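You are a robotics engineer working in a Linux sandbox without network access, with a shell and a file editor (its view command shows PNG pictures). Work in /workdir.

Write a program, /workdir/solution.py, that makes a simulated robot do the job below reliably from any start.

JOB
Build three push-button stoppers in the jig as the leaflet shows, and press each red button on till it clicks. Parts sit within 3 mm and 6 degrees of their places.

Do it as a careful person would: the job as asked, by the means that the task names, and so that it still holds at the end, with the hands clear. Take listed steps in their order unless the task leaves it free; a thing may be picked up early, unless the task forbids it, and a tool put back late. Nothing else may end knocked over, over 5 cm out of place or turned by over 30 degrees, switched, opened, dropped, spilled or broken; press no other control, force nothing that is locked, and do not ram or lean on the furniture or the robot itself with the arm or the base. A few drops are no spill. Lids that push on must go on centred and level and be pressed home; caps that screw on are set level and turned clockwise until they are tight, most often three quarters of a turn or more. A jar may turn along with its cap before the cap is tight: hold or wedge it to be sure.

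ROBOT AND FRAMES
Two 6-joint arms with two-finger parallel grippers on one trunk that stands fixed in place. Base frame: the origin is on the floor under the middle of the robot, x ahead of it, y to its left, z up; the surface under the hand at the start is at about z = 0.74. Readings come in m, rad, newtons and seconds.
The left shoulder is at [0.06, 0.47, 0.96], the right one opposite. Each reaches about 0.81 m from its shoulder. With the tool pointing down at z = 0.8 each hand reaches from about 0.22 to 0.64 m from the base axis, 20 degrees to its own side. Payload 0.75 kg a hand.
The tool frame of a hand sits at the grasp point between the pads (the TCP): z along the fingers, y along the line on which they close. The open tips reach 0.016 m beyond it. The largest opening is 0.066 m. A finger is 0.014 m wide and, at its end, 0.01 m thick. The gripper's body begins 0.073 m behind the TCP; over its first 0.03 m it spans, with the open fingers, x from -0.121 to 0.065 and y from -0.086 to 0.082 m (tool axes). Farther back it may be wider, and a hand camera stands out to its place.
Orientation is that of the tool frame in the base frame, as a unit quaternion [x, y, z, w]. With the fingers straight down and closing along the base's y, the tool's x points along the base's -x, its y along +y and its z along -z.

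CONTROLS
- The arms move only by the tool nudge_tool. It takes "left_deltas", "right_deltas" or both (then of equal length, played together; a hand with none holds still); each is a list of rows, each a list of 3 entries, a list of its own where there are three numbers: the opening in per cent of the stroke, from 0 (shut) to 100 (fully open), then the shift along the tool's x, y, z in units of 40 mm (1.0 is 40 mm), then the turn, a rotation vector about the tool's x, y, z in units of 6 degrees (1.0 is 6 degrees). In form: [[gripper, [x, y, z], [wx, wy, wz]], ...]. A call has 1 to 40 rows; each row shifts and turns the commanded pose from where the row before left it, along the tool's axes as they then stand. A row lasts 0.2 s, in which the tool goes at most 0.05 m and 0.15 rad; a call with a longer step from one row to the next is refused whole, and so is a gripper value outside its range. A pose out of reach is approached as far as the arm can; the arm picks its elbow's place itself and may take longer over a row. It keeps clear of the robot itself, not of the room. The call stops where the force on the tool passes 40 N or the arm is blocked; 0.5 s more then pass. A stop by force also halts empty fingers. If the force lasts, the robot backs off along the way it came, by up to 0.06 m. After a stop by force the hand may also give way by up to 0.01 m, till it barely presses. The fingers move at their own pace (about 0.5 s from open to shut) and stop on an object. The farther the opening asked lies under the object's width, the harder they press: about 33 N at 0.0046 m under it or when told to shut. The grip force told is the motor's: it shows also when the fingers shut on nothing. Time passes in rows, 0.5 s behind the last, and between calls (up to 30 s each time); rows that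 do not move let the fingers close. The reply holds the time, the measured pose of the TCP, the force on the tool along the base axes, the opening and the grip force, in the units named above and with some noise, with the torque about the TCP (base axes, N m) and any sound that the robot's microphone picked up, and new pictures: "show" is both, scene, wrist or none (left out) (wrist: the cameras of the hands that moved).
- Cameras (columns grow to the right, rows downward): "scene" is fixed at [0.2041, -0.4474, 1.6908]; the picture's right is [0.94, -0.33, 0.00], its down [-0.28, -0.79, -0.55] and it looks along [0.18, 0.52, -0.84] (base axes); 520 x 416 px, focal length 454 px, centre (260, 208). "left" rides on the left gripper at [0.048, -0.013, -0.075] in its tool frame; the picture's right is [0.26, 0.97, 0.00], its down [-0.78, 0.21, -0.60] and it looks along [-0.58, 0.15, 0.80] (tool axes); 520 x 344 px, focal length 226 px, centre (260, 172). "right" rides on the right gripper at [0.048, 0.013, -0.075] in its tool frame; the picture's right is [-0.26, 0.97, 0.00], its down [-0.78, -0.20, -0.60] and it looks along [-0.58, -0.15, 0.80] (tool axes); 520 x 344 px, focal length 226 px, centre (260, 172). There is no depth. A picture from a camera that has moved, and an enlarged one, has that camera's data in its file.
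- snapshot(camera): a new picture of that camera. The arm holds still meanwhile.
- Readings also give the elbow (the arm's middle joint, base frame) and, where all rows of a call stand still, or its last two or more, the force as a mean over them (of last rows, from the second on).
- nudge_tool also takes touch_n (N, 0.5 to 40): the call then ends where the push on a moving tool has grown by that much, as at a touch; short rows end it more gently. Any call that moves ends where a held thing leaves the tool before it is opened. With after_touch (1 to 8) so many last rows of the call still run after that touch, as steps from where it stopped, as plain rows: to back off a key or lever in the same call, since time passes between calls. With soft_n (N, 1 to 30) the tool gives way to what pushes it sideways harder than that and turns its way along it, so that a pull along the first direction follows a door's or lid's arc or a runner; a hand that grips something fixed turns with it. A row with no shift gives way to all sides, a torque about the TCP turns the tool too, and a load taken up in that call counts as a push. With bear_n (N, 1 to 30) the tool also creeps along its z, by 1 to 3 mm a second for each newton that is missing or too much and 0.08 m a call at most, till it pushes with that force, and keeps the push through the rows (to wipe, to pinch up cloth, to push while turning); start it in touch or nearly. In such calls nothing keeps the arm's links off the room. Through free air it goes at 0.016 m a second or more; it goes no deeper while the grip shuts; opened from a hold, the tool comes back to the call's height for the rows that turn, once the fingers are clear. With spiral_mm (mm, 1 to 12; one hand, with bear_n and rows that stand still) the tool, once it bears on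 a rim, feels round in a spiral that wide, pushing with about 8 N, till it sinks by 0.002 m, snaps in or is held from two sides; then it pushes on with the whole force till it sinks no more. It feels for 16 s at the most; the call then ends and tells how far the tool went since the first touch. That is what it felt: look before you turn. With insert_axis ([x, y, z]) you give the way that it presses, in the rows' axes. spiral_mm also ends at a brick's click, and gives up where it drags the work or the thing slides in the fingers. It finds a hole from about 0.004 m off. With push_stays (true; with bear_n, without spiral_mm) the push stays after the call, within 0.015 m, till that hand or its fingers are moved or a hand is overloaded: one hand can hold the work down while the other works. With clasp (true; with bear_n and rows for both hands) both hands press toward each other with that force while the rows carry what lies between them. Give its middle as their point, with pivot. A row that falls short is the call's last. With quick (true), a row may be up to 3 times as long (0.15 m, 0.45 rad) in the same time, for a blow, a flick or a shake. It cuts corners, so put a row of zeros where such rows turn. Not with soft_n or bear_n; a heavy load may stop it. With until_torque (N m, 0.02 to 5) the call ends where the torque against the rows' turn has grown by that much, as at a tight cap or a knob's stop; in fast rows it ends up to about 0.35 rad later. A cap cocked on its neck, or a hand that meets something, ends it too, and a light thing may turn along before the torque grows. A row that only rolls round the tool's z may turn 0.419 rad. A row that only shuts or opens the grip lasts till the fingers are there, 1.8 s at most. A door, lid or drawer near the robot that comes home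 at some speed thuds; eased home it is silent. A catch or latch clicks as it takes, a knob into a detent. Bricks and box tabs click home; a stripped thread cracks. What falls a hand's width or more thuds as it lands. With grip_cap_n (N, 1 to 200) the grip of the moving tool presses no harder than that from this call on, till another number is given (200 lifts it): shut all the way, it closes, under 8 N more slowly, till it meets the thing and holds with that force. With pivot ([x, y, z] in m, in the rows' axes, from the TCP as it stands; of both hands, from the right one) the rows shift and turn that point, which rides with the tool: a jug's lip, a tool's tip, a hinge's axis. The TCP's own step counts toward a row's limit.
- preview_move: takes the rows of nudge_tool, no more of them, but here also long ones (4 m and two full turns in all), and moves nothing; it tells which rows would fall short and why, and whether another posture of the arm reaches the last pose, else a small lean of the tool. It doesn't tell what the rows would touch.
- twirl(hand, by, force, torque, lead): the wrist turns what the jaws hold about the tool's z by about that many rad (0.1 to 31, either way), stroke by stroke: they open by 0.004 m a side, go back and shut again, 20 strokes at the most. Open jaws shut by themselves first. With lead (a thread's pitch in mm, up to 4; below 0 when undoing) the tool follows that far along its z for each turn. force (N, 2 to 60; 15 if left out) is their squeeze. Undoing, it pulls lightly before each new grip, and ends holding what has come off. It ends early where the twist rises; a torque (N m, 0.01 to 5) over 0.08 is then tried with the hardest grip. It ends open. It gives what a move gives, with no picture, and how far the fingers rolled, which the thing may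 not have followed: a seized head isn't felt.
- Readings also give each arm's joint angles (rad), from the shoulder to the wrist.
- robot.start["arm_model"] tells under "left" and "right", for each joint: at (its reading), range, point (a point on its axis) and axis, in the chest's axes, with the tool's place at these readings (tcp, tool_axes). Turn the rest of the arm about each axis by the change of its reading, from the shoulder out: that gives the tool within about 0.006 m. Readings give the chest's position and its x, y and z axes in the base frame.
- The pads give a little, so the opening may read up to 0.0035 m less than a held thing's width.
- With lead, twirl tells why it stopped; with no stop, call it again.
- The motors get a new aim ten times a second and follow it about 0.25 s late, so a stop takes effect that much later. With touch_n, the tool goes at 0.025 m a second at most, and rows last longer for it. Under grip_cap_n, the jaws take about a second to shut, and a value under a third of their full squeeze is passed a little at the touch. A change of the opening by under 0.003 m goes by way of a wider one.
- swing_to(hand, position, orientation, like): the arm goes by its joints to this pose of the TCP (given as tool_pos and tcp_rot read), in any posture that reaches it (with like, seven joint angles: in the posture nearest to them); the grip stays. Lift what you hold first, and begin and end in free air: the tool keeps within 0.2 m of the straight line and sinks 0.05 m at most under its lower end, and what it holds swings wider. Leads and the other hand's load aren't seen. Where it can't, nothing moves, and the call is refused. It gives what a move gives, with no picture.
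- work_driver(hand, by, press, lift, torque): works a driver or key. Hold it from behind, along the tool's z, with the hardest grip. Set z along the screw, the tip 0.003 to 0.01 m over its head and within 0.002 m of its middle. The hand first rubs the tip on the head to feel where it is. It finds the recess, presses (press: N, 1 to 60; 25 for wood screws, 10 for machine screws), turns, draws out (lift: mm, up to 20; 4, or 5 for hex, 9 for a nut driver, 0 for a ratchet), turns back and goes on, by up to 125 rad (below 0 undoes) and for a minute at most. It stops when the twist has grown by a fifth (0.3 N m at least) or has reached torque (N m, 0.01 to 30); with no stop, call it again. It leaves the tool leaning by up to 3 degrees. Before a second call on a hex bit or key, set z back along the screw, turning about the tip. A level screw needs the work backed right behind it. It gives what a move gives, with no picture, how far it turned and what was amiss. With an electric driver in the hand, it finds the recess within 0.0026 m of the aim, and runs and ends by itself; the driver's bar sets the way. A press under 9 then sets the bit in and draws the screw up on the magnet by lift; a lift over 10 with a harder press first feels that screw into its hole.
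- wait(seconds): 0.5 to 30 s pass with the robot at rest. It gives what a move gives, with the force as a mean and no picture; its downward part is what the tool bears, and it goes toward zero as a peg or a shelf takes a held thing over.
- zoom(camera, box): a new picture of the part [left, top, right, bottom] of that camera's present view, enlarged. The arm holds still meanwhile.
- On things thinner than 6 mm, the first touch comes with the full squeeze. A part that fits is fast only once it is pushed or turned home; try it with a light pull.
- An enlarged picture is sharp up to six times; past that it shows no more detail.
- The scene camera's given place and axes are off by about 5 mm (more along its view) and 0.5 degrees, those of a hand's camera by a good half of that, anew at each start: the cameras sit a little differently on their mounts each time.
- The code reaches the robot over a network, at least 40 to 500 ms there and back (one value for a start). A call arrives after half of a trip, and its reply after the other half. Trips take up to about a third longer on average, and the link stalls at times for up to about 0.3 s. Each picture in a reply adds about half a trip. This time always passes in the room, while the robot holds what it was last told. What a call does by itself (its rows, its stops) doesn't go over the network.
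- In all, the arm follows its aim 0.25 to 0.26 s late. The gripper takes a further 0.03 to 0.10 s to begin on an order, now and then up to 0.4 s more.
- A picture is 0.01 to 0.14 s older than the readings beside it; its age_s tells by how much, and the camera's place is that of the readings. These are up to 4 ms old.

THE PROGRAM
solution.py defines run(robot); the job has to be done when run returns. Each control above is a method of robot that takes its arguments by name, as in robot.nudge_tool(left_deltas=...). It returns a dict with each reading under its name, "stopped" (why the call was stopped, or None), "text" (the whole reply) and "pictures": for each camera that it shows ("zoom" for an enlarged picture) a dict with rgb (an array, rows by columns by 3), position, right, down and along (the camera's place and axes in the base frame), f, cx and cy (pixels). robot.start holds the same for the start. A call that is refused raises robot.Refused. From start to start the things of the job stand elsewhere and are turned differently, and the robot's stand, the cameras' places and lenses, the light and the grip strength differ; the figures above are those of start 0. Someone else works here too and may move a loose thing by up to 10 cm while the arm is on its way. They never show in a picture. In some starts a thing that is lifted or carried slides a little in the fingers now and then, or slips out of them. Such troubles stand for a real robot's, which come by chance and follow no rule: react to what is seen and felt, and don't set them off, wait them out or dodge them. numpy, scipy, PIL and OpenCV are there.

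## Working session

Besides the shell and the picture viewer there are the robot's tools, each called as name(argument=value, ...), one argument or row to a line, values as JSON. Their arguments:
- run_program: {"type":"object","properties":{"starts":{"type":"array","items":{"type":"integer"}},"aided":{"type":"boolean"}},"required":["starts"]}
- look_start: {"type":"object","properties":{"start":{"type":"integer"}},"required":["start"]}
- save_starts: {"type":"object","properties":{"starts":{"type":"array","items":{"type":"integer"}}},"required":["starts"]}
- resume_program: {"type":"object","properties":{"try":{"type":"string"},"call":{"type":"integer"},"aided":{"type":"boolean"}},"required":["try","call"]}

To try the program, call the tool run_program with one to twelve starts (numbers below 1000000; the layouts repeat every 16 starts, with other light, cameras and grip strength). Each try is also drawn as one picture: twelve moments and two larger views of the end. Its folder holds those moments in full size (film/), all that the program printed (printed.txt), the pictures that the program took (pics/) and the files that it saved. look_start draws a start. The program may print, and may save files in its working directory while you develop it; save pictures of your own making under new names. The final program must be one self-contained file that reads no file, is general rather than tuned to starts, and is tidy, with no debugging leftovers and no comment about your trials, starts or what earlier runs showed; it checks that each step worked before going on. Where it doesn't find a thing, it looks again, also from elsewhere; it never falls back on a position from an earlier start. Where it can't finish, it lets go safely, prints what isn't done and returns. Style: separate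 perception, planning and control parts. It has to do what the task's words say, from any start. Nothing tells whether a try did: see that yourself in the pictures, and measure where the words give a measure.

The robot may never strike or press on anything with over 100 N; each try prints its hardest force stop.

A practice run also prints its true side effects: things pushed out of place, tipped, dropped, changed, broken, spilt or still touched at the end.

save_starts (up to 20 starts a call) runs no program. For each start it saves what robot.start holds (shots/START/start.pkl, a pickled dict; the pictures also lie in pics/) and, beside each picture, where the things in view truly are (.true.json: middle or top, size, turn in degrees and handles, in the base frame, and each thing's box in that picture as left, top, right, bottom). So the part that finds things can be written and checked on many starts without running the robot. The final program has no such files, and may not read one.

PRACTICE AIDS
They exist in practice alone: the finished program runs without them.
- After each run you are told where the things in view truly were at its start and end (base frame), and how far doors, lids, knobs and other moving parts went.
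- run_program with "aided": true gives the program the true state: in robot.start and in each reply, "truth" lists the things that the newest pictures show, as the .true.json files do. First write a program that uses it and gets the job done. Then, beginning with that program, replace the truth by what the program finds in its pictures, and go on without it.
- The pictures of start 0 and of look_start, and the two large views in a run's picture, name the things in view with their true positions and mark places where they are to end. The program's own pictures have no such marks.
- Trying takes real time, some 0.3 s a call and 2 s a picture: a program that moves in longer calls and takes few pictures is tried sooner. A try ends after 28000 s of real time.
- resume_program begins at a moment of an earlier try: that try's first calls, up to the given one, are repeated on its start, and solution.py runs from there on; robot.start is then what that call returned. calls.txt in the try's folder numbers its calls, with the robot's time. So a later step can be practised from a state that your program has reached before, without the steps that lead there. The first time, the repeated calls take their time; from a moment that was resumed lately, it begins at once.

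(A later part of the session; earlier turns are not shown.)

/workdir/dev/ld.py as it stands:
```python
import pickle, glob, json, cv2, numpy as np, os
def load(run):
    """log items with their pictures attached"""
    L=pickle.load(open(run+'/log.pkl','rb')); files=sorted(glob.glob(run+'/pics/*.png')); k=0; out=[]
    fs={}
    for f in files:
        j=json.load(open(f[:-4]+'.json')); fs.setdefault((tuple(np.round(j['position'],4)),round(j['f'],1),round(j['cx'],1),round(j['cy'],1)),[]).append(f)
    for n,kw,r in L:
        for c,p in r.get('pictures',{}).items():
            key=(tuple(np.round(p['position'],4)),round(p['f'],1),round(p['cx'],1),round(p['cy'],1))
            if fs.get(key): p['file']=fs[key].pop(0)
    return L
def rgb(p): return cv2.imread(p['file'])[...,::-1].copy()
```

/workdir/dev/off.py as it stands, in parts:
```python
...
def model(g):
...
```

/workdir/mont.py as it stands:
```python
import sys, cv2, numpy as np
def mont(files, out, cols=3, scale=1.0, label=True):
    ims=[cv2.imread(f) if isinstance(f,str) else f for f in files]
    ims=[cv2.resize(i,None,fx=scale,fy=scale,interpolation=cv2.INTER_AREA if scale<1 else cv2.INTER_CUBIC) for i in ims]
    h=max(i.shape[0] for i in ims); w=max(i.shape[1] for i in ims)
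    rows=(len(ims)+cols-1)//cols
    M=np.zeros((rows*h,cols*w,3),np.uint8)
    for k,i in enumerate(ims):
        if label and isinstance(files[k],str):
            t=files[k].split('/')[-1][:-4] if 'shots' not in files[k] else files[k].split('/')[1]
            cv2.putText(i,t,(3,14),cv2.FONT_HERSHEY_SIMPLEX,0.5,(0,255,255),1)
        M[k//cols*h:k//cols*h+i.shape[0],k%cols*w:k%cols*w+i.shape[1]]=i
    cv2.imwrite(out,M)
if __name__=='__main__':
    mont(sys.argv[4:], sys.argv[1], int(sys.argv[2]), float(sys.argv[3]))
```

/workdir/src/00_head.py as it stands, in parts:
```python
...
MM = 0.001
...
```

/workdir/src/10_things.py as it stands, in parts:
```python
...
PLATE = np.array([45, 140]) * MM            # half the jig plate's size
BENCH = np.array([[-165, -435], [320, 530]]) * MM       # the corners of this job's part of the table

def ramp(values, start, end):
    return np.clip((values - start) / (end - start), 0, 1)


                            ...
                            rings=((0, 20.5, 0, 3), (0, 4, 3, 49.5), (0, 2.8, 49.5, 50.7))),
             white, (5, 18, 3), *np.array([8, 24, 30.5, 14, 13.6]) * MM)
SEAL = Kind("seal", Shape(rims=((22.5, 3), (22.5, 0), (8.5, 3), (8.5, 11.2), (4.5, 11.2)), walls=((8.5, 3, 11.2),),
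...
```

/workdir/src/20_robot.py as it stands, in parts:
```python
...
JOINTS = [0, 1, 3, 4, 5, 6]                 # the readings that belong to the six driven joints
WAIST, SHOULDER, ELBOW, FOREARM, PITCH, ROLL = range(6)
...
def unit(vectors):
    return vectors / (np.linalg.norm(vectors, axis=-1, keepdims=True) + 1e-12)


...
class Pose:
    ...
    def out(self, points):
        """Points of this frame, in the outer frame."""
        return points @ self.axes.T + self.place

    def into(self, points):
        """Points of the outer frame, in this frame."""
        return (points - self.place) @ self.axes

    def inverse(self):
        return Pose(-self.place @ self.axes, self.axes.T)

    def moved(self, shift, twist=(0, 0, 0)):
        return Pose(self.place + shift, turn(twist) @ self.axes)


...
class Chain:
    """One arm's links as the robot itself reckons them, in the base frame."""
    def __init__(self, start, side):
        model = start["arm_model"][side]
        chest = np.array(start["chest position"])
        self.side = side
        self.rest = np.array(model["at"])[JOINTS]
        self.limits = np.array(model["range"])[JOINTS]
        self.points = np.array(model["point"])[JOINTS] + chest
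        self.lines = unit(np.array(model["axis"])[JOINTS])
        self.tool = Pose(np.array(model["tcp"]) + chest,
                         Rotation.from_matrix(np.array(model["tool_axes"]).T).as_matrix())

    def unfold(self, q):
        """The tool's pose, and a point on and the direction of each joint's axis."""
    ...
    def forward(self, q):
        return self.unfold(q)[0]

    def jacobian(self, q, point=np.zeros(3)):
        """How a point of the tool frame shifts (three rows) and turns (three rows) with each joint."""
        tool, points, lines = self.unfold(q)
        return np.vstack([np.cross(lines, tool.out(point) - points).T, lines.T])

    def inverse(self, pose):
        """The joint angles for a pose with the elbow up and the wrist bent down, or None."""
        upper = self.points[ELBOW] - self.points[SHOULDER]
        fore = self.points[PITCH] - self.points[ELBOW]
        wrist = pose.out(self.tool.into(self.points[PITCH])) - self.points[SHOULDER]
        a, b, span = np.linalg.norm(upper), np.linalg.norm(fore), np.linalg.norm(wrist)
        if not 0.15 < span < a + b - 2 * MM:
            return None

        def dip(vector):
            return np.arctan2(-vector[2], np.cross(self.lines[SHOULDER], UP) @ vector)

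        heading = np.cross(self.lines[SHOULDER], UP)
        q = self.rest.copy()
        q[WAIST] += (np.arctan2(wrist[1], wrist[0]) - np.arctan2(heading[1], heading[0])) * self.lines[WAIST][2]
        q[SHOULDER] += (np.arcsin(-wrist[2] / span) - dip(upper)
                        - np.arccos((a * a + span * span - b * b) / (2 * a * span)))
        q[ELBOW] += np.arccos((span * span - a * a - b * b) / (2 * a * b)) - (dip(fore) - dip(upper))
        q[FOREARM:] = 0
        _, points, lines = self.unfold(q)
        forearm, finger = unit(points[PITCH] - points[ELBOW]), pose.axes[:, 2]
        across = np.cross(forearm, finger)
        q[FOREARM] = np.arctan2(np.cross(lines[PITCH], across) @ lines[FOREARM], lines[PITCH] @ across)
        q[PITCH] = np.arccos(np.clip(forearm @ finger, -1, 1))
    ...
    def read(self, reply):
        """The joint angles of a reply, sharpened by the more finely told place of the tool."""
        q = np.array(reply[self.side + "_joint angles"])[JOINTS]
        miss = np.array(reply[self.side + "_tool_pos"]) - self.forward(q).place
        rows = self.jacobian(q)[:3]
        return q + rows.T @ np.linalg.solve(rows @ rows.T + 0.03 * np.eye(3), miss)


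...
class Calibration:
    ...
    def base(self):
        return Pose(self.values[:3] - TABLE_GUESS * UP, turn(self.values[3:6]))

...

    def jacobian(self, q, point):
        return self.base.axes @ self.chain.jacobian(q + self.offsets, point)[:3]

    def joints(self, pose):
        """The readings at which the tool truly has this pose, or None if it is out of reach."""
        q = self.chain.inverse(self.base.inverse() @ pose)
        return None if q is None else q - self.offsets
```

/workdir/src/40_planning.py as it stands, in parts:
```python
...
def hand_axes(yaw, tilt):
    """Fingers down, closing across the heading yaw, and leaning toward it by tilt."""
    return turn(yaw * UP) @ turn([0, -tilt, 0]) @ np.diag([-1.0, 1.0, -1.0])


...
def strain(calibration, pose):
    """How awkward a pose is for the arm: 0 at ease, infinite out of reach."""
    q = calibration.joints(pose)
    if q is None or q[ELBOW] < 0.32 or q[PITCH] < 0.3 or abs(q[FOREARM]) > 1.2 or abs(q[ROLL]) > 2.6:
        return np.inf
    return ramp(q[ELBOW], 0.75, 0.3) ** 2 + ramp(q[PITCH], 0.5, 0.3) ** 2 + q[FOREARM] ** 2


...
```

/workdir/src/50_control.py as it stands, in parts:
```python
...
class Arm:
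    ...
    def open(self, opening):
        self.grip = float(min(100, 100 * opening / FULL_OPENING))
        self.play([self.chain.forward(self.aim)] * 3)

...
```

```bash
cd /workdir && cat src/60_job.py; cat dev/shim.py dev/lib.py; cat tmp/e1.py; cat tmp/p1.py
```

```text
# Where to try next when a part lands on the edge of its hole or on the stem's tip.
PECKS = [np.zeros(3)] * 2 + [turn(angle * DEG * UP) @ [radius * MM, 0, 0]
                             for radius, angles in ((2, (0, 180, 90, 270)), (3.5, (30, 210, 150, 330, 90, 270)))
                             for angle in angles]
SETBACKS = 14                               # after so many the job is given up


class Assembly:
    """The job: learns where things are, then fills the three nests part by part."""

    def __init__(self, robot):
        self.robot = robot
        self.arms = {side: Arm(robot, side) for side in SIDES}
        self.stacks = [Stack(nest, nest) for nest in NESTS]
        self.parts, self.shots, self.busy = [], [], None
        self.surveys = 0

    # ---- getting about -----------------------------------------------------------

    def take_arm(self, side):
        """The arm of this side, with the other one out of its way."""
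        if self.busy not in (None, self.arms[side]):
            self.busy.move(parking(self.busy.calibration))
        self.busy = self.arms[side]
        return self.busy

    def park_at_start(self):
        for arm in self.arms.values():
            arm.anchor()
            arm.move(parking(arm.calibration))

    # ---- learning where things are -----------------------------------------------

    def calibrate(self, side):
        """Finds the jig with this arm's camera, and from its nests how the arm truly stands."""
        arm, outward = self.take_arm(side), 1 if side == "left" else -1
        told = arm.calibration
        for x, y in ((0.39, 0.12), (0.39, 0.24), (0.33, 0), (0.45, 0.12), (0.27, 0.12), (0.51, 0.2)):
            arm.calibration = told
            arm.move(within_reach(told, Pose(np.array([x, outward * y, 0.22]),
                                             hand_axes(-outward * 75 * DEG, -15 * DEG))), )
            sightings = self.see_fingers(arm)
            arm.calibration, shot = calibrate(told, sightings), arm.shoot()
            score, jig = find_jig(View(shot, arm.calibration))
            if sightings and score > 1.3:
                arm.calibration = arm.calibration.about(jig)
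                if self.study_nests(arm, sightings + sight_nests(shot, arm.calibration, 8 * MM)):
                    return
        raise Setback("the jig was not found")

    def see_fingers(self, arm):
        shot = arm.shoot(arm.pose.out(FINGERTIP), 34 * MM)
        return sight_fingers(replace(shot, opening=FULL_OPENING), arm.calibration)

    def study_nests(self, arm, sightings):
        """Refines a calibration by close views from several sides. Tells whether all nests bore it out."""
        arm.calibration, shots = calibrate(arm.calibration, sightings), []
        near = 1 if arm.side == "left" else -1
        for y, height, yaw, tilt in ((0.03, 0.15, -45, -10), (0.08, 0.1, 30, 0), (0.08, 0.09, -70, 5),
                                     (0, 0.1, 0, 20), (0.04, 0.1, 80, 0), (0, 0.14, -40, 10)):
            place = np.array([0, near * y, 0])
            arm.move(lookout(arm.calibration, place, height, heading(arm.calibration, place) - near * yaw * DEG,
                             tilt * DEG))
            shots.append(arm.shoot())
            sightings += sight_nests(shots[-1], arm.calibration, 14 * MM)
            arm.calibration = calibrate(arm.calibration, sightings)
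        sightings = [sighting for sighting in sightings if sighting.q is None]
        sightings += sum((sight_nests(shot, arm.calibration, 3 * MM) for shot in shots), [])
        arm.calibration = calibrate(arm.calibration, sightings)
        borne_out = [sighting.point for sighting in sightings if np.linalg.norm(sighting.miss(arm.calibration)) < 4]
        return all(sum(np.allclose(point, nest) for point in borne_out) >= 2 for nest in NESTS)

    def survey(self):
        """Looks over the whole bench, each time from other places, and lists the loose parts."""
        views, swing = [], (0, 50, -50, 25, -25)[self.surveys % 5] * DEG
        self.surveys += 1
        places = [np.array([x, y, 0]) for row, y in enumerate(np.linspace(-0.36, 0.42, 7))
                  for x in (-0.06, 0.16)[::(-1) ** row]]
        for side in sorted(SIDES, key=lambda side: self.arms[side] is not self.busy):
            arm = self.take_arm(side)
            for place in places:
                if side == min(SIDES, key=lambda s: np.linalg.norm(self.arms[s].calibration.shoulder - place)):
                    yaw = heading(arm.calibration, place) + swing
                    arm.move(within_reach(arm.calibration, Pose(place + 0.21 * UP, hand_axes(yaw, -18 * DEG))))
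                    views.append(arm.view())
        self.parts = []
        for score, kind, place in find_parts(views, *BENCH):
            if (score > (0.25 if kind is SPRING else 0.4) and self.unfound(kind) > 0
                    and all(np.linalg.norm(part.place - place) > part.kind.shape.radius + kind.shape.radius
                            for part in self.parts)):
                self.parts.append(Part(kind, place))

    def unfound(self, kind):
        return sum(kind not in stack.kinds for stack in self.stacks) - sum(part.kind is kind for part in self.parts)

    # ---- handling one part -------------------------------------------------------

    def pick(self, arm, way):
        """Takes up a part, and gives its pose in the tool frame."""
        part, kind = way.part, way.part.kind
        arm.grip = 100 * approach_opening(kind) / FULL_OPENING
        arm.move(within_reach(arm.calibration, backed_off(way.pick, CARRY_HEIGHT)))
        arm.anchor()
        place = locate(arm.view(part.place + kind.shape.height / 2 * UP, 55 * MM), kind, part.place)
        if place is None or np.linalg.norm(place - part.place) > 12 * MM:
            raise Setback(f"a {kind.name} is not where it was")
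        pose = way.pick.moved(place - part.place)
        arm.move(pose.moved((kind.shape.height + 6 * MM - kind.grip) * UP), rows=6)
        arm.glide(FINGERTIP, pose.out(FINGERTIP), 4 * MM)
        if arm.pose.place[2] - pose.place[2] > 3 * MM:
            raise Setback(f"the fingers landed on something beside a {kind.name}")
        arm.shut()
        upright = turn([0, np.arctan2(*arm.pose.axes[2, ::2]), 0])
        held = self.check_hold(arm, kind, Pose(arm.pose.into(place) * [1, 0, 1], upright))
        arm.move(arm.pose.moved(15 * MM * UP), rows=3)
        arm.move(pose.moved(CARRY_HEIGHT * UP))
        return held

    def check_hold(self, arm, kind, held):
        """Where the part now is in the tool frame; it may have slid in the fingers."""
        if not arm.holds(kind):
            raise Setback(f"there is no {kind.name} in the fingers")
        middle = (arm.pose @ held).out(kind.shape.height / 2 * UP)
        fit = in_hand(arm.view(middle, max(kind.shape.radius, kind.shape.height / 2) + 14 * MM), kind, held)
        return fit.pose if fit.support > 0.45 else held

    def put(self, arm, way, held):
        """Carries the held part to its stack or spot, lowers it there and lets go."""
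        kind, spot = way.part.kind, way.spot
        entry = kind.entry if way.stack else 0
        lead = unit((spot - arm.calibration.shoulder) * [1, 1, 0]) * MM         # the elbow stays behind by this

        def over(place, height):
            return Pose(np.r_[place[:2], height] + lead - way.put.axes @ held.place, way.put.axes)

        def height():
            return arm.pose.out(held.place)[2]

        def lowest():
            return max(way.put.out(held.place)[2], kind.seat if way.stack else 0)

        arm.move(over(spot, CARRY_HEIGHT + 4 * MM))
        arm.anchor()
        held = self.check_hold(arm, kind, held)
        for peck in PECKS:
            arm.move(over(spot + peck, entry + 11 * MM), rows=5)
            if arm.glide(held.place, np.r_[(spot + peck)[:2], max(entry - 5 * MM, lowest())]):
                arm.glide(held.place, np.r_[(spot + peck)[:2], lowest()], (3 if kind is VALVE else 5) * MM)
            if height() > lowest() + 2 * MM:
                held = self.check_hold(arm, kind, held)
            if height() < lowest() + 2.5 * MM:
                arm.open(kind.width + (8 if kind is BODY else 5) * MM)
                return
            arm.move(arm.pose.moved((entry + 16 * MM - height()) * UP))
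        raise Setback(f"a {kind.name} does not go into its place")

    def press(self, arm, way):
        """Presses a button on with the shut fingers until it clicks."""
        stack, axes = way.stack, way.put.axes
        corner = FINGERTIP + [PAD_MIDDLE + PAD_HALF * np.clip(-axes[2, 0] / 0.1, -1, 1), 0, 0]
        top = stack.place + (BUTTON.seat + BUTTON.shape.height) * UP
        arm.shut()
        for touch in (2 * TOUCH, 3 * TOUCH, 4 * TOUCH):
            arm.move(Pose(top + 12 * MM * UP - axes @ corner, axes))
            arm.glide(corner, top - 8 * MM * UP, 2 * MM, touch, until=lambda: arm.clicked)
            arm.rise(100 * MM)
            if arm.clicked:
                return
        raise Setback("a button does not click")

    def inspect(self, arm, way):
        """The fit of the part that was just put into a stack."""
        arm.rise(CARRY_HEIGHT)
        arm.open(FULL_OPENING)
        arm.move(within_reach(arm.calibration, backed_off(way.put, 115 * MM)))
        arm.anchor()
        return in_stack(arm.view(way.stack.nest + 40 * MM * UP, 45 * MM), way.part.kind, way.stack)

    def carry_out(self, way):
        arm, kind, stack = self.take_arm(way.side), way.part.kind, way.stack
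        held = self.pick(arm, way)
        arm.clicked = False
        try:
            self.put(arm, way, held)
        except Setback:
            if arm.holds(kind):
                arm.rise(CARRY_HEIGHT + kind.grip)
                self.put(arm, replace(way, put=way.pick, spot=way.part.place, stack=None), held)
                raise
            if not stack:
                raise
        if not stack:
            arm.rise(CARRY_HEIGHT)
            way.part.place = way.spot
            return
        fit = self.inspect(arm, way)
        if fit.support < 0.4:
            raise Setback(f"no {kind.name} has arrived in the nest")
        if kind is BUTTON:
            self.press(arm, way)
        if kind is VALVE:
            stack.place = (stack.nest + fit.pose.out(VALVE.shape.height * UP) * [1, 1, 0]) / 2
        stack.kinds.append(kind)
        self.parts.remove(way.part)

    def recover(self):
        arm = self.busy
        if arm.grip == 0:
            arm.open(arm.opening + 8 * MM)
        arm.rise(100 * MM)
        arm.open(FULL_OPENING)
        arm.anchor()
        self.survey()

    def build(self):
        self.park_at_start()
        for side in SIDES:
            self.calibrate(side)
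        self.survey()
        setbacks = 0
        for kind in KINDS:
            while not all(kind in stack.kinds for stack in self.stacks):
                calibrations = {side: arm.calibration for side, arm in self.arms.items()}
                try:
                    self.carry_out(Planner(calibrations, self.parts, self.stacks).next_transfer(kind))
                except Setback as setback:
                    print(f"Looking again: {str(setback)[:60]}.")
                    setbacks += 1
                    if setbacks > 5:
                        raise
                    self.recover()
        self.busy.move(parking(self.busy.calibration))


def run(robot):
    try:
        Assembly(robot).build()
    except Setback as setback:
        print(f"Not finished: {setback}.")


# ------------------------------ development shim ------------------------------
import pickle as _pk, time as _tm, traceback as _tb
np.set_printoptions(precision=1, suppress=True, linewidth=200)
_EV = []
class _Log:
    def __init__(s, robot):
        s.r=robot; s.start=robot.start; s.Refused=robot.Refused; s.items=[('start',{},s.strip(robot.start))]
    def strip(s,r):
        d={k:v for k,v in r.items() if k!='pictures'}
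        d['pictures']={c:{k:v for k,v in p.items() if k!='rgb'} for c,p in (r.get('pictures') or {}).items()}
        return d
    def __getattr__(s,n):
        def f(**kw):
            r=getattr(s.r,n)(**kw); s.items.append((n,kw,s.strip(r)))
            for p in (r.get('pictures') or {}).values(): p['call']=len(s.items)-1
            return r
        return f
def _plain(x):
    if isinstance(x,Pose): return ('Pose',x.place,x.axes)
    if isinstance(x,Kind): return ('Kind',x.name)
    if isinstance(x,Shot): return ('Shot',x.picture.get('call'),x.q,x.opening)
    if isinstance(x,View): return ('View',_plain(x.shot),x._cal.chain.side,x._cal.values)
    if isinstance(x,Calibration): return ('Cal',x.chain.side,x.values)
    if isinstance(x,Arm): return ('Arm',x.side,x.q,x.aim,x.calibration.values)
    if isinstance(x,Assembly): return None
    if isinstance(x,Planner) or callable(x): return None
    if hasattr(x,'__dataclass_fields__'): return (type(x).__name__,{k:_plain(getattr(x,k)) for k in x.__dataclass_fields__})
    if isinstance(x,(list,tuple)): return [_plain(v) for v in x]
    return x
_vi=View.__init__
def _vinit(s,shot,cal): s._cal=cal; _vi(s,shot,cal)
View.__init__=_vinit
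def _spy(f,name):
    def g(*a,**k):
        e=dict(name=name,call=len(_RB.items),args=_plain(a),kw={x:_plain(v) for x,v in k.items()}); _EV.append(e)
        try: r=f(*a,**k); e['out']=_plain(r); return r
        except Exception as x: e['err']=repr(x); raise
        finally: e['end']=len(_RB.items)
    return g
for _n in _SPIED_F:
    if _n in globals(): globals()[_n]=_spy(globals()[_n],_n)
for _c,_n in _SPIED_M:
    if hasattr(globals()[_c],_n): setattr(globals()[_c],_n,_spy(getattr(globals()[_c],_n),_n))
_run=run
def run(robot):
    global _RB
    _RB=_Log(robot); t=_tm.time()
    try: (globals().get('main') or _run)(_RB)
    except Exception: print(_tb.format_exc()[-900:])
    finally:
        _pk.dump(_RB.items,open('log.pkl','wb')); _pk.dump(_EV,open('events.pkl','wb')); print('calls',len(_RB.items),'real',round(_tm.time()-t),'cpu',round(_tm.process_time()))
"""offline helpers: the solution's sources + logged runs"""
import sys,glob,pickle,time,json,os
sys.path[:0]=['/workdir','/workdir/dev']
for f in sorted(glob.glob('/workdir/src/[0-9]*.py')): exec(compile(open(f).read(),f,'exec'))
from ld import load, rgb
from mont import mont
np.set_printoptions(precision=2,suppress=True,linewidth=200)
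def shots(run):
    L=load(run); st=L[0][2]; cal={s:Calibration.as_told(st,s) for s in SIDES}; out=[]; last=st; truth={}
    for n,kw,r in L:
        if 'left_tool_pos' in r: last=r
        if n in('zoom','snapshot') and kw['camera'] in SIDES:
            s=kw['camera']; p=list(r['pictures'].values())[0]
            if 'file' not in p: continue
            p['rgb']=rgb(p); p['truth']=r.get('truth'); out.append((s,n,Shot(p,cal[s].chain.read(last),last[s+'_grip_width'])))
    return cal,out
def draw(view,pts,s=1,col=(255,0,255),im=None,mask=False):
    if im is None:
        im=np.uint8(view.rgb*.7+(76*(1-view.clear[...,None])*[1,0,1] if mask else view.rgb*.3))[...,::-1].copy()
        if s!=1: im=cv2.resize(im,None,fx=s,fy=s,interpolation=cv2.INTER_CUBIC)
    for u in (view.pixels(np.reshape(pts,(-1,3)))+.5)*s-.5:
        if abs(u).max()<5000: cv2.circle(im,(int(u[0]*16),int(u[1]*16)),8,col,-1,cv2.LINE_AA,4)
    return im
NAMES={'stopper valve':VALVE,'valve seal':SEAL,'stopper body':BODY,'button spring':SPRING,'push button':BUTTON}
def truths(S):
    T={}
    for s,n,sh in S:
        for t in sh.picture['truth'] or []:
            if t['name'] in NAMES: T[(t['name'],tuple(t['centre']))]=(NAMES[t['name']],np.array(t['centre']))
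    return list(T.values())
def quickcal(cal,S,side):
    T=[sh for s,n,sh in S if s==side and n=='snapshot']; G=sight_fingers([sh for s,n,sh in S if s==side and n=='zoom'][0],cal[side]); c=calibrate(cal[side],G)
    J=[find_jig(View(sh,c)) for sh in T]; k=int(np.argmax([a for a,p in J])); b=J[k][1].inverse(); v=c.values.copy(); v[:3]=b.place; v[3:6]=turn_between(np.eye(3),b.axes); c=replace(c,values=v)
    c=calibrate(c,G+sight_nests(T[k],c,.008))
    for r in (.012,.005):
        N=sum((sight_nests(sh,c,r) for sh in T),[]); c=calibrate(c,G+N)
    return c,T,N
class SceneView(View):
    def __init__(s,p):
        s.eye=Pose(np.array(p['position'])-.74*UP,Rotation.from_matrix(np.array([p[k] for k in('right','down','along')]).T).as_matrix()); s.focal=p['f']; s.centre=np.array([p['cx'],p['cy']])-.5
        s.rgb=np.float32(p['rgb']); s.tone=cv2.GaussianBlur(16*np.sqrt(s.rgb+8),(0,0),.6); s.clear=np.ones(s.rgb.shape[:2],np.float32)
KN={k.name:k for k in KINDS}
class Run:
    def __init__(s,run):
        s.dir=run; s.L=load(run); s.E=pickle.load(open(run+'/events.pkl','rb')); s.cal={x:Calibration.as_told(s.L[0][2],x) if 'rgb' in s.L[0][2]['pictures'].get(x,{}) or True else None for x in SIDES}
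    def un(s,x):
        if isinstance(x,tuple) and len(x) and isinstance(x[0],str):
            t=x[0]
            if t=='Pose': return Pose(x[1],x[2])
            if t=='Kind': return KN[x[1]]
            if t=='Shot':
                p=dict(next(iter(s.L[x[1]][2]['pictures'].values()))); p['rgb']=rgb(p); p['call']=x[1]; p['truth']=s.L[x[1]][2].get('truth'); return Shot(p,x[2],x[3])
            if t=='Cal': return replace(s.cal[x[1]],values=x[2])
            if t=='View': v=View(s.un(x[1]),replace(s.cal[x[2]],values=x[3])); v.cal=replace(s.cal[x[2]],values=x[3]); return v
            if t=='Arm': return x
            return globals()[t](**{k:s.un(v) for k,v in x[1].items()})
        if isinstance(x,list): return [s.un(v) for v in x]
        return x
    def ev(s,name): return [e for e in s.E if e['name']==name]
    def clock(s,c):
        while 'clock' not in s.L[min(c,len(s.L)-1)][2]: c-=1
        return s.L[min(c,len(s.L)-1)][2]['clock']
    def track(s,e,within):
        """positions of the steered point during event e"""
        o=[]
        for x in s.ev('steer'):
            if within['call']<=x['call']<within['end']:
                a=x['args'][0]; c=replace(s.cal[a[1]],values=a[4]); A=Arm.__new__(Arm); A.calibration=c; A.chain=c.chain; A.q=a[2]; A.aim=a[3]; p=c.tool(a[2]).out(x['args'][1]); o.append(np.r_[(p-x['args'][2])[:2],p[2],A.pressure(),x['args'][3]]*1e3)
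        return np.array(o)
def shown(v,shape,pose,size=(520,344)):
    return cv2.resize(draw(v,pose.out(outline(shape,pose.into(v.eye.place))[:,::2]),col=(0,255,0)),size)
def _jig(s):
    c=s.un(s.ev('calibrate')[-1]['out']); p=c.base.inverse().place
    return np.array([.39+.05*round((p[0]-.39)/.05),.04+.05*round((p[1]-.04)/.05),.74])
def _truth(s,call,kind):
    """[(foot x,y,z in the jig frame, tilt)] as told with that call"""
    if not hasattr(s,'J'): s.J=_jig(s)
    return [(np.r_[t['centre'][:2],t['foot_top_z'][0]]-s.J,t['tilt']) for t in s.L[call][2].get('truth') or [] if NAMES.get(t['name']) is kind]
Run.truth=_truth
exec(open('dev/lib.py').read())
for run in sys.argv[1:]:
    R=Run(run); print('==',run)
    for e in R.E:
        if e['name']=='carry_out':
            w=R.un(e['args'][1]); sub=[x for x in R.E if e['call']<=x['call']<e['end']]
            put=[x for x in sub if x['name']=='put']; pecks=sum(x['name']=='move' and x['kw'].get('rows')==5 for x in sub)
            print(f"{w.part.kind.name[:3]}{w.side[0].upper()}{round(np.degrees(np.arcsin(-w.put.axes[2,0])))}{'' if w.stack else 'r'}@{e['call']}",f"p{pecks}" if pecks>1 else '',e.get('err','')[9:40],end='|')
    print()
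exec(open('dev/lib.py').read())
LAY=pickle.load(open('tmp/lay.pkl','rb')); K={k.name:k for k in KINDS}; st=pickle.load(open('shots/0/start.pkl','rb'))
for l,(J,L) in LAY.items():
    cal={s:replace(Calibration.as_told(st,s),values=np.r_[-J,np.zeros(15)]) for s in SIDES}; parts=[Part(K[k],np.r_[p,0]-J) for k,p in L]; stacks=[Stack(n,n) for n in NESTS]; o=''; t=time.time()
    for k in KINDS:
        for it in range(7):
            if all(k in s.kinds for s in stacks): break
            P=Planner(cal,parts,stacks)
            try: w=P.next_transfer(k)
            except Setback as e: o+=f' [{e}]'; break
            tilt=np.degrees(np.arcsin(-w.pick.axes[2,0])); room=P.room(w.side,w.pick.out(hand_hull(approach_opening(k))),w.part)
            o+=f' {k.name[:2]}{w.side[0].upper()}{tilt:.0f}'+(f'(c{w.cost:.0f} r{room*1e3:.0f})' if w.cost>4 else '')+('' if w.stack else '>')
            if w.stack: w.stack.kinds.append(k); parts.remove(w.part)
            else: w.part.place=w.spot
    print(l,o,round(time.time()-t))
```

```bash
cd /workdir; cat dev/x_cycle.py
```

```text
def main(rb):
    A={s:Arm(rb,s) for s in SIDES}; out=[]
    for a in A.values(): a.anchor(); a.move(parking(a.calibration))
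    rng=np.random.default_rng(int(abs(rb.start['left_tool_pos'][0])*1e4)); pt=np.array([.002,0,.03])
    for side,a in A.items():
        sg=1 if side=='left' else -1
        for r,tilt in ((.42,0),(.53,0),(.58,5),(.65,24)):
            for amp,n,hold in ((25,3,0),(25,8,0),(25,5,3),(14,5,0)):
                h=-sg*rng.uniform(.6,1.); P=a.calibration.shoulder*[1,1,0]+turn(h*UP)@[r+rng.uniform(-.01,.01),0,0]; ax=hand_axes(h,tilt*DEG)
                over=lambda z:Pose(P+z*UP-ax@pt,ax)
                a.move(over(.11)); a.anchor(); a.move(over(.085),rows=5); low=a.chain.forward(a.aim); T=[]; off=np.zeros(3)
                def rec(): T.append(np.r_[turn(-h*UP)@(a.pose.out(pt)-P),a.q,turn(-h*UP)@off])
                rec()
                for k in range(7):
                    if k==4: off=turn(h*UP)@np.array([.002,.002,0])*rng.choice([-1,1],3)
                    e=lambda n:(1-np.cos(np.linspace(0,np.pi,n+1)[1:]))/2
                    deep=8 if k==6 else 0
                    path=[low.moved(off+amp*MM*s*UP) for s in e(3)]+[low.moved(off+(amp-(amp+deep)*s)*MM*UP) for s in e(n)]; path+=[path[-1]]*hold
                    a.play(path); a.aim=a.chain.inverse(path[-1]); rec()
                out.append((side,r,(amp,n,hold),np.array(T)))
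        a.move(over(.12)); a.move(parking(a.calibration))
    _pk.dump(out,open('x.pkl','wb'))
```

View /workdir/start0/pics/000_scene.png

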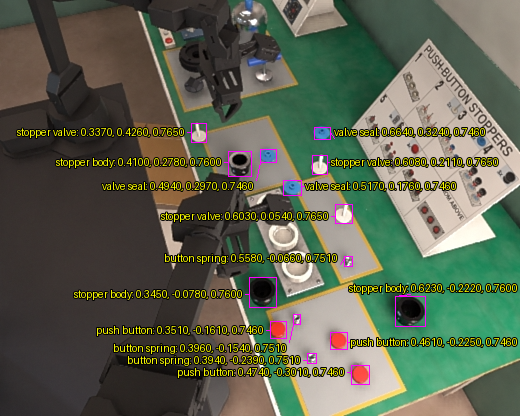

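```bash
cd /workdir && cp -r src tmp/src_ctx4 && python3 - <<'E'
import re
def sub(f,a,b,n=1):
    s=open(f).read(); assert s.count(a)>=1,(f,a); open(f,'w').write(s.replace(a,b) if n==0 else s.replace(a,b,n))
f='src/20_robot.py'
sub(f,'''"""The joint angles for a pose with the elbow up and the wrist bent down, or None."""''','''"""The joint angles, elbow up and wrist bent down, for a pose or the nearest one in reach."""''')
sub(f,'''        a, b, span = np.linalg.norm(upper), np.linalg.norm(fore), np.linalg.norm(wrist)
        if not 0.15 < span < a + b - 2 * MM:
            return None
''','''        a, b = np.linalg.norm(upper), np.linalg.norm(fore)
        span = np.clip(np.linalg.norm(wrist), 0.15, a + b - 2 * MM)
        pose = pose.moved(span * unit(wrist) - wrist)
''')
sub(f,"np.arcsin(-wrist[2] / span)","np.arcsin(-unit(wrist)[2])")
sub(f,'''    def jacobian(self, q, point):
        return self.base.axes @ self.chain.jacobian(q + self.offsets, point)[:3]

''','')
sub(f,'''        """The readings at which the tool truly has this pose, or None if it is out of reach."""
        q = self.chain.inverse(self.base.inverse() @ pose)
        return None if q is None else q - self.offsets
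''','''        """The readings at which the tool truly has this pose."""
        return self.chain.inverse(self.base.inverse() @ pose) - self.offsets
''')
sub(f,'''    def jacobian(self, q, point=np.zeros(3)):
        """How a point of the tool frame shifts (three rows) and turns (three rows) with each joint."""
        tool, points, lines = self.unfold(q)
        return np.vstack([np.cross(lines, tool.out(point) - points).T, lines.T])''','''    def jacobian(self, q):
        """How the tool shifts (three rows) and turns (three rows) with each joint."""
        tool, points, lines = self.unfold(q)
        return np.vstack([np.cross(lines, tool.place - points).T, lines.T])''')
f='src/40_planning.py'
sub(f,'''    q = calibration.joints(pose)
    if q is None or q[ELBOW] < 0.32 or q[PITCH] < 0.3 or abs(q[FOREARM]) > 1.2 or abs(q[ROLL]) > 2.6:
        return np.inf
    return ramp(q[ELBOW], 0.75, 0.3) ** 2 + ramp(q[PITCH], 0.5, 0.3) ** 2 + q[FOREARM] ** 2''','''    q = calibration.joints(pose)
    if not 0.42 < q[ELBOW] < 2.7 or q[PITCH] < 0.3 or abs(q[FOREARM]) > 1.2 or abs(q[ROLL]) > 2.6:
        return np.inf
    return 1.5 * ramp(q[ELBOW], 0.8, 0.42) ** 2 + ramp(q[PITCH], 0.5, 0.3) ** 2 + q[FOREARM] ** 2''')
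f='src/10_things.py'
sub(f,"[8, 24, 30.5, 14, 13.6]","[8, 24, 16, 13, 13.6]")
sub(f,"[[-165, -435], [320, 530]]","[[-143, -425], [320, 530]]")
E
python3 - <<'E'
exec(open('/workdir/dev/lib.py').read())
st=pickle.load(open('/workdir/shots/0/start.pkl','rb')); c=Chain(st,'left'); print(c.limits, c.rest)
for r in (.1,.15,.2,.5,.6,.62,.7):
    p=Pose(c.points[SHOULDER]+[r,0,-.17],hand_axes(0,0)); q=c.inverse(p); print(r,q,np.linalg.norm(c.forward(q).place-p.place))
E
python3 tmp/p1.py
```

```text
[[-3.05  3.05]
 [-1.82  1.22]
 [ 0.03  3.11]
 [-3.05  3.05]
 [-1.83  2.2 ]
 [-3.05  3.05]] [0.71 0.14 1.45 0.   1.57 0.71]
0.1 [ 0.   -0.2   2.84  0.    0.5  -0.  ] 0.045586647753248784
0.15 [-0.   -0.1   2.83  0.    0.41 -0.  ] 9.995736909598635e-13
0.2 [-0.    0.02  2.66  0.    0.46 -0.  ] 9.99889447577294e-13
0.5 [ 0.    0.72  1.39  0.    1.03 -0.  ] 9.997520872046176e-13
0.6 [ 0.    1.2   0.45 -0.    1.49 -0.  ] 9.999888239071712e-13
0.62 [ 0.    1.25  0.36 -0.    1.54 -0.  ] 0.017014544675613013
0.7 [ 0.    1.25  0.36 -0.    1.53 -0.  ] 0.09693316673444895
Still running in the background as job /tmp/bash_jobs.1000/df824ce5cbdb (pid 4984).
```

```bash
cd /workdir && cat /tmp/bash_jobs.1000/df824ce5cbdb/stdout | tail -18; top -bn1 | head -12
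```

```text
[[-3.05  3.05]
 [-1.82  1.22]
 [ 0.03  3.11]
 [-3.05  3.05]
 [-1.83  2.2 ]
 [-3.05  3.05]] [0.71 0.14 1.45 0.   1.57 0.71]
0.1 [ 0.   -0.2   2.84  0.    0.5  -0.  ] 0.045586647753248784
0.15 [-0.   -0.1   2.83  0.    0.41 -0.  ] 9.995736909598635e-13
0.2 [-0.    0.02  2.66  0.    0.46 -0.  ] 9.99889447577294e-13
0.5 [ 0.    0.72  1.39  0.    1.03 -0.  ] 9.997520872046176e-13
0.6 [ 0.    1.2   0.45 -0.    1.49 -0.  ] 9.999888239071712e-13
0.62 [ 0.    1.25  0.36 -0.    1.54 -0.  ] 0.017014544675613013
0.7 [ 0.    1.25  0.36 -0.    1.53 -0.  ] 0.09693316673444895
top - 11:55:21 up  4:51,  0 users,  load average: 1.03, 0.93, 0.63
Tasks: 74 total, 2 running, 72 sleep, 0 d-sleep, 0 stopped, 0 zombie
%Cpu(s): 50.0 us,  2.4 sy,  0.0 ni, 47.6 id,  0.0 wa,  0.0 hi,  0.0 si,  0.0 st 
MiB Mem :   3987.3 total,   3602.5 free,    390.2 used,    219.5 buff/cache     
MiB Swap:      0.0 total,      0.0 free,      0.0 used.   3597.1 avail Mem 

  PID USER      PR  NI    VIRT    RES    SHR S  %CPU  %MEM     TIME+ COMMAND
 4991 agent     20   0  497820  98784  51092 R  98.3   2.4   9:22.58 python3.13
    1 root      10 -10   68096  13436   9772 S   0.0   0.3   1:09.10 process_a+
    2 root      20   0       0      0      0 S   0.0   0.0   0:00.00 kthreadd
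    3 root      20   0       0      0      0 S   0.0   0.0   0:00.00 pool_work+
    4 root       0 -20       0      0      0 I   0.0   0.0   0:00.00 kworker/R+
```

```bash
cd /workdir && kill -- -$(cat /tmp/bash_jobs.1000/df824ce5cbdb/pid); python3 - <<'E'
def sub(f,a,b,n=1):
    s=open(f).read(); assert s.count(a)>=1,(f,a); open(f,'w').write(s.replace(a,b) if n==0 else s.replace(a,b,n))
f='src/20_robot.py'
sub(f,'''    def inverse(self, pose):
''','''    def wrist(self, pose):
        """The way from the shoulder to the wrist for a pose of the tool."""
        return pose.out(self.tool.into(self.points[PITCH])) - self.points[SHOULDER]

    def inverse(self, pose):
''')
sub(f,'''        wrist = pose.out(self.tool.into(self.points[PITCH])) - self.points[SHOULDER]
        a, b = np.linalg.norm(upper), np.linalg.norm(fore)
''','''        a, b, wrist = np.linalg.norm(upper), np.linalg.norm(fore), self.wrist(pose)
''')
f='src/40_planning.py'
sub(f,'''    q = calibration.joints(pose)
    if not 0.42 < q[ELBOW] < 2.7 or q[PITCH] < 0.3 or abs(q[FOREARM]) > 1.2 or abs(q[ROLL]) > 2.6:
        return np.inf
''','''    if not 0.2 < np.linalg.norm(calibration.chain.wrist(calibration.base.inverse() @ pose)) < 0.602:
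        return np.inf
    q = calibration.joints(pose)
    if q[SHOULDER] > 1.18 or q[PITCH] < 0.3 or abs(q[FOREARM]) > 1.2 or abs(q[ROLL]) > 2.6:
        return np.inf
''')
sub('src/20_robot.py','''        self.limits = np.array(model["range"])[JOINTS]
''','')
E
python3 - <<'E'
exec(open('/workdir/dev/lib.py').read())
st=pickle.load(open('/workdir/shots/0/start.pkl','rb')); c=Chain(st,'left')
for z in (-.21,-.12):
  for r in (.57,.58,.59,.595,.6):
    p=Pose(c.points[SHOULDER]+[r,0,z],hand_axes(0,0)); q=c.inverse(p); print(z,r,q,np.linalg.norm(c.wrist(p)).round(4))
E
timeout 500 python3 -u tmp/p1.py
```

```text
-0.21 0.57 [ 0.    1.05  0.89 -0.    1.21 -0.  ] 0.5702
-0.21 0.58 [ 0.    1.1   0.78 -0.    1.26 -0.  ] 0.5802
-0.21 0.59 [ 0.    1.17  0.65 -0.    1.32 -0.  ] 0.5902
-0.21 0.595 [ 0.    1.21  0.57 -0.    1.37 -0.  ] 0.5952
-0.21 0.6 [ 0.    1.26  0.47 -0.    1.42 -0.  ] 0.6002
-0.12 0.57 [ 0.    0.92  0.83 -0.    1.39 -0.  ] 0.5756
-0.12 0.58 [ 0.    0.98  0.71 -0.    1.45 -0.  ] 0.5855
-0.12 0.59 [ 0.    1.06  0.57 -0.    1.52 -0.  ] 0.5955
-0.12 0.595 [ 0.    1.11  0.46 -0.    1.57 -0.  ] 0.6004
-0.12 0.6 [ 0.    1.16  0.36 -0.    1.62 -0.  ] 0.6054
0  vaL-0 vaL10 vaL28(c5 r34) seL-0 seL-0 seL15 boR-0 boL-0 boR15 spR-0 spR15 spR15> spL-0 buR-0 buR15 buR28(c8 r136) 23
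1  vaL-0 vaL20 vaR24(c4 r18) seL-0 seL15 seL-0> seR-0 boR-0 boR-0 boL-0 spR-0 spR-5 spR5 buR-0 buR-0 buR5 18
2  vaL-0 vaL-0 vaL-0 seL-0 seL-0 seL-0 boL-0 boR-0 boL15 spR-0 spR15 spL28(c6 r19) buR-10 buR10 buL-5 13
3  vaL-0 vaL-0 vaL10 seL-0 seL-0 seL5 boR-0 boL-0 boL15 spR-0 spL-0 spR15 buR-0 buL-0 buR15 15
4  vaL-0 vaL-0 vaL-0 seL-0 seL-0 seL-0 boL-0 boL5 boR10 spL-0 spL10 spR10 buL-0 buR10 buL20 11
5  vaL-0 vaL-0 vaL5 seL-0 seL20 [no loose seal was found] boL-0 boL5 boR15 spR-0 spR20 spR28(c5 r88)> spL-0 buR-0 buL-0 buR20 20
6  vaL-0 vaL10 vaR28(c5 r28) seL-0 seR-0 seL15 boR10 boL20 boR20 spR-0 spR5 spR24 buR5 buR-0 buR20 18
7  vaR-0 vaL15 vaR28(c5 r36) seL15 seL-0> seR-0 seL-0> seR-0 boR-0 boR-0 boR-0 spR-0 spR-0 spR-0 buR-0 buR-5 buR10 23
8  vaL-0 vaL-0 vaL10 seL-0 seL-0 seL15 boL-0 boR15 boL28(c4 r15) spR-0 spL-0 spR28(c4 r51) buR-0 buR10 buR28(c6 r120) 16
9  vaL5 vaR10 vaL20 seL5 seL20 seL-0> seR5 boR-0 boR-0 boL10 spR-0 spR-0 spR28(c4 r15) buR-0 buR-0 buR20 21
10  vaL-0 vaR10 vaL10 seR-0 seL-0 seL10 boR-0 boL15 boL20 spR-0 spR5 spR24 buR-0 buR5 buR20 15
11  vaR-0 vaL5 vaL15 seL-0 seR15 seL15 boR-0 boR15 boL28(c5 r66) spR-0 spR-0 spR15 buR-0 buR-0 buR15 15
12  vaL-0 vaR5 vaL10 seL10 seL-5 seL28(c6 r33) boL-0 boR-0 boL15 spR-0 spR-0 spR15 buR-0 buR-0 buR10 15
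13  vaL-0 vaL15 vaL-0> vaR-0 seL-0 seR10 seR10 boR-0 boR-0 boL10 spR-0 spR5 spR-10 buR-0 buL-0 buR-0 17
14  vaL-0 vaL-0 vaL-0 seL-0 seL-0 seL-0 boL-0 boL-0 boL5 spR10 spL20 spL20 buL5 buL-5 buL15 10
15  vaL-0 vaL10 vaL28(c6 r28) seL-0 seR-0 seL10 boR-0 boR-0 boR10 spR-0 spR-0 spL24 buR-0 buR-0 buR15 16
```

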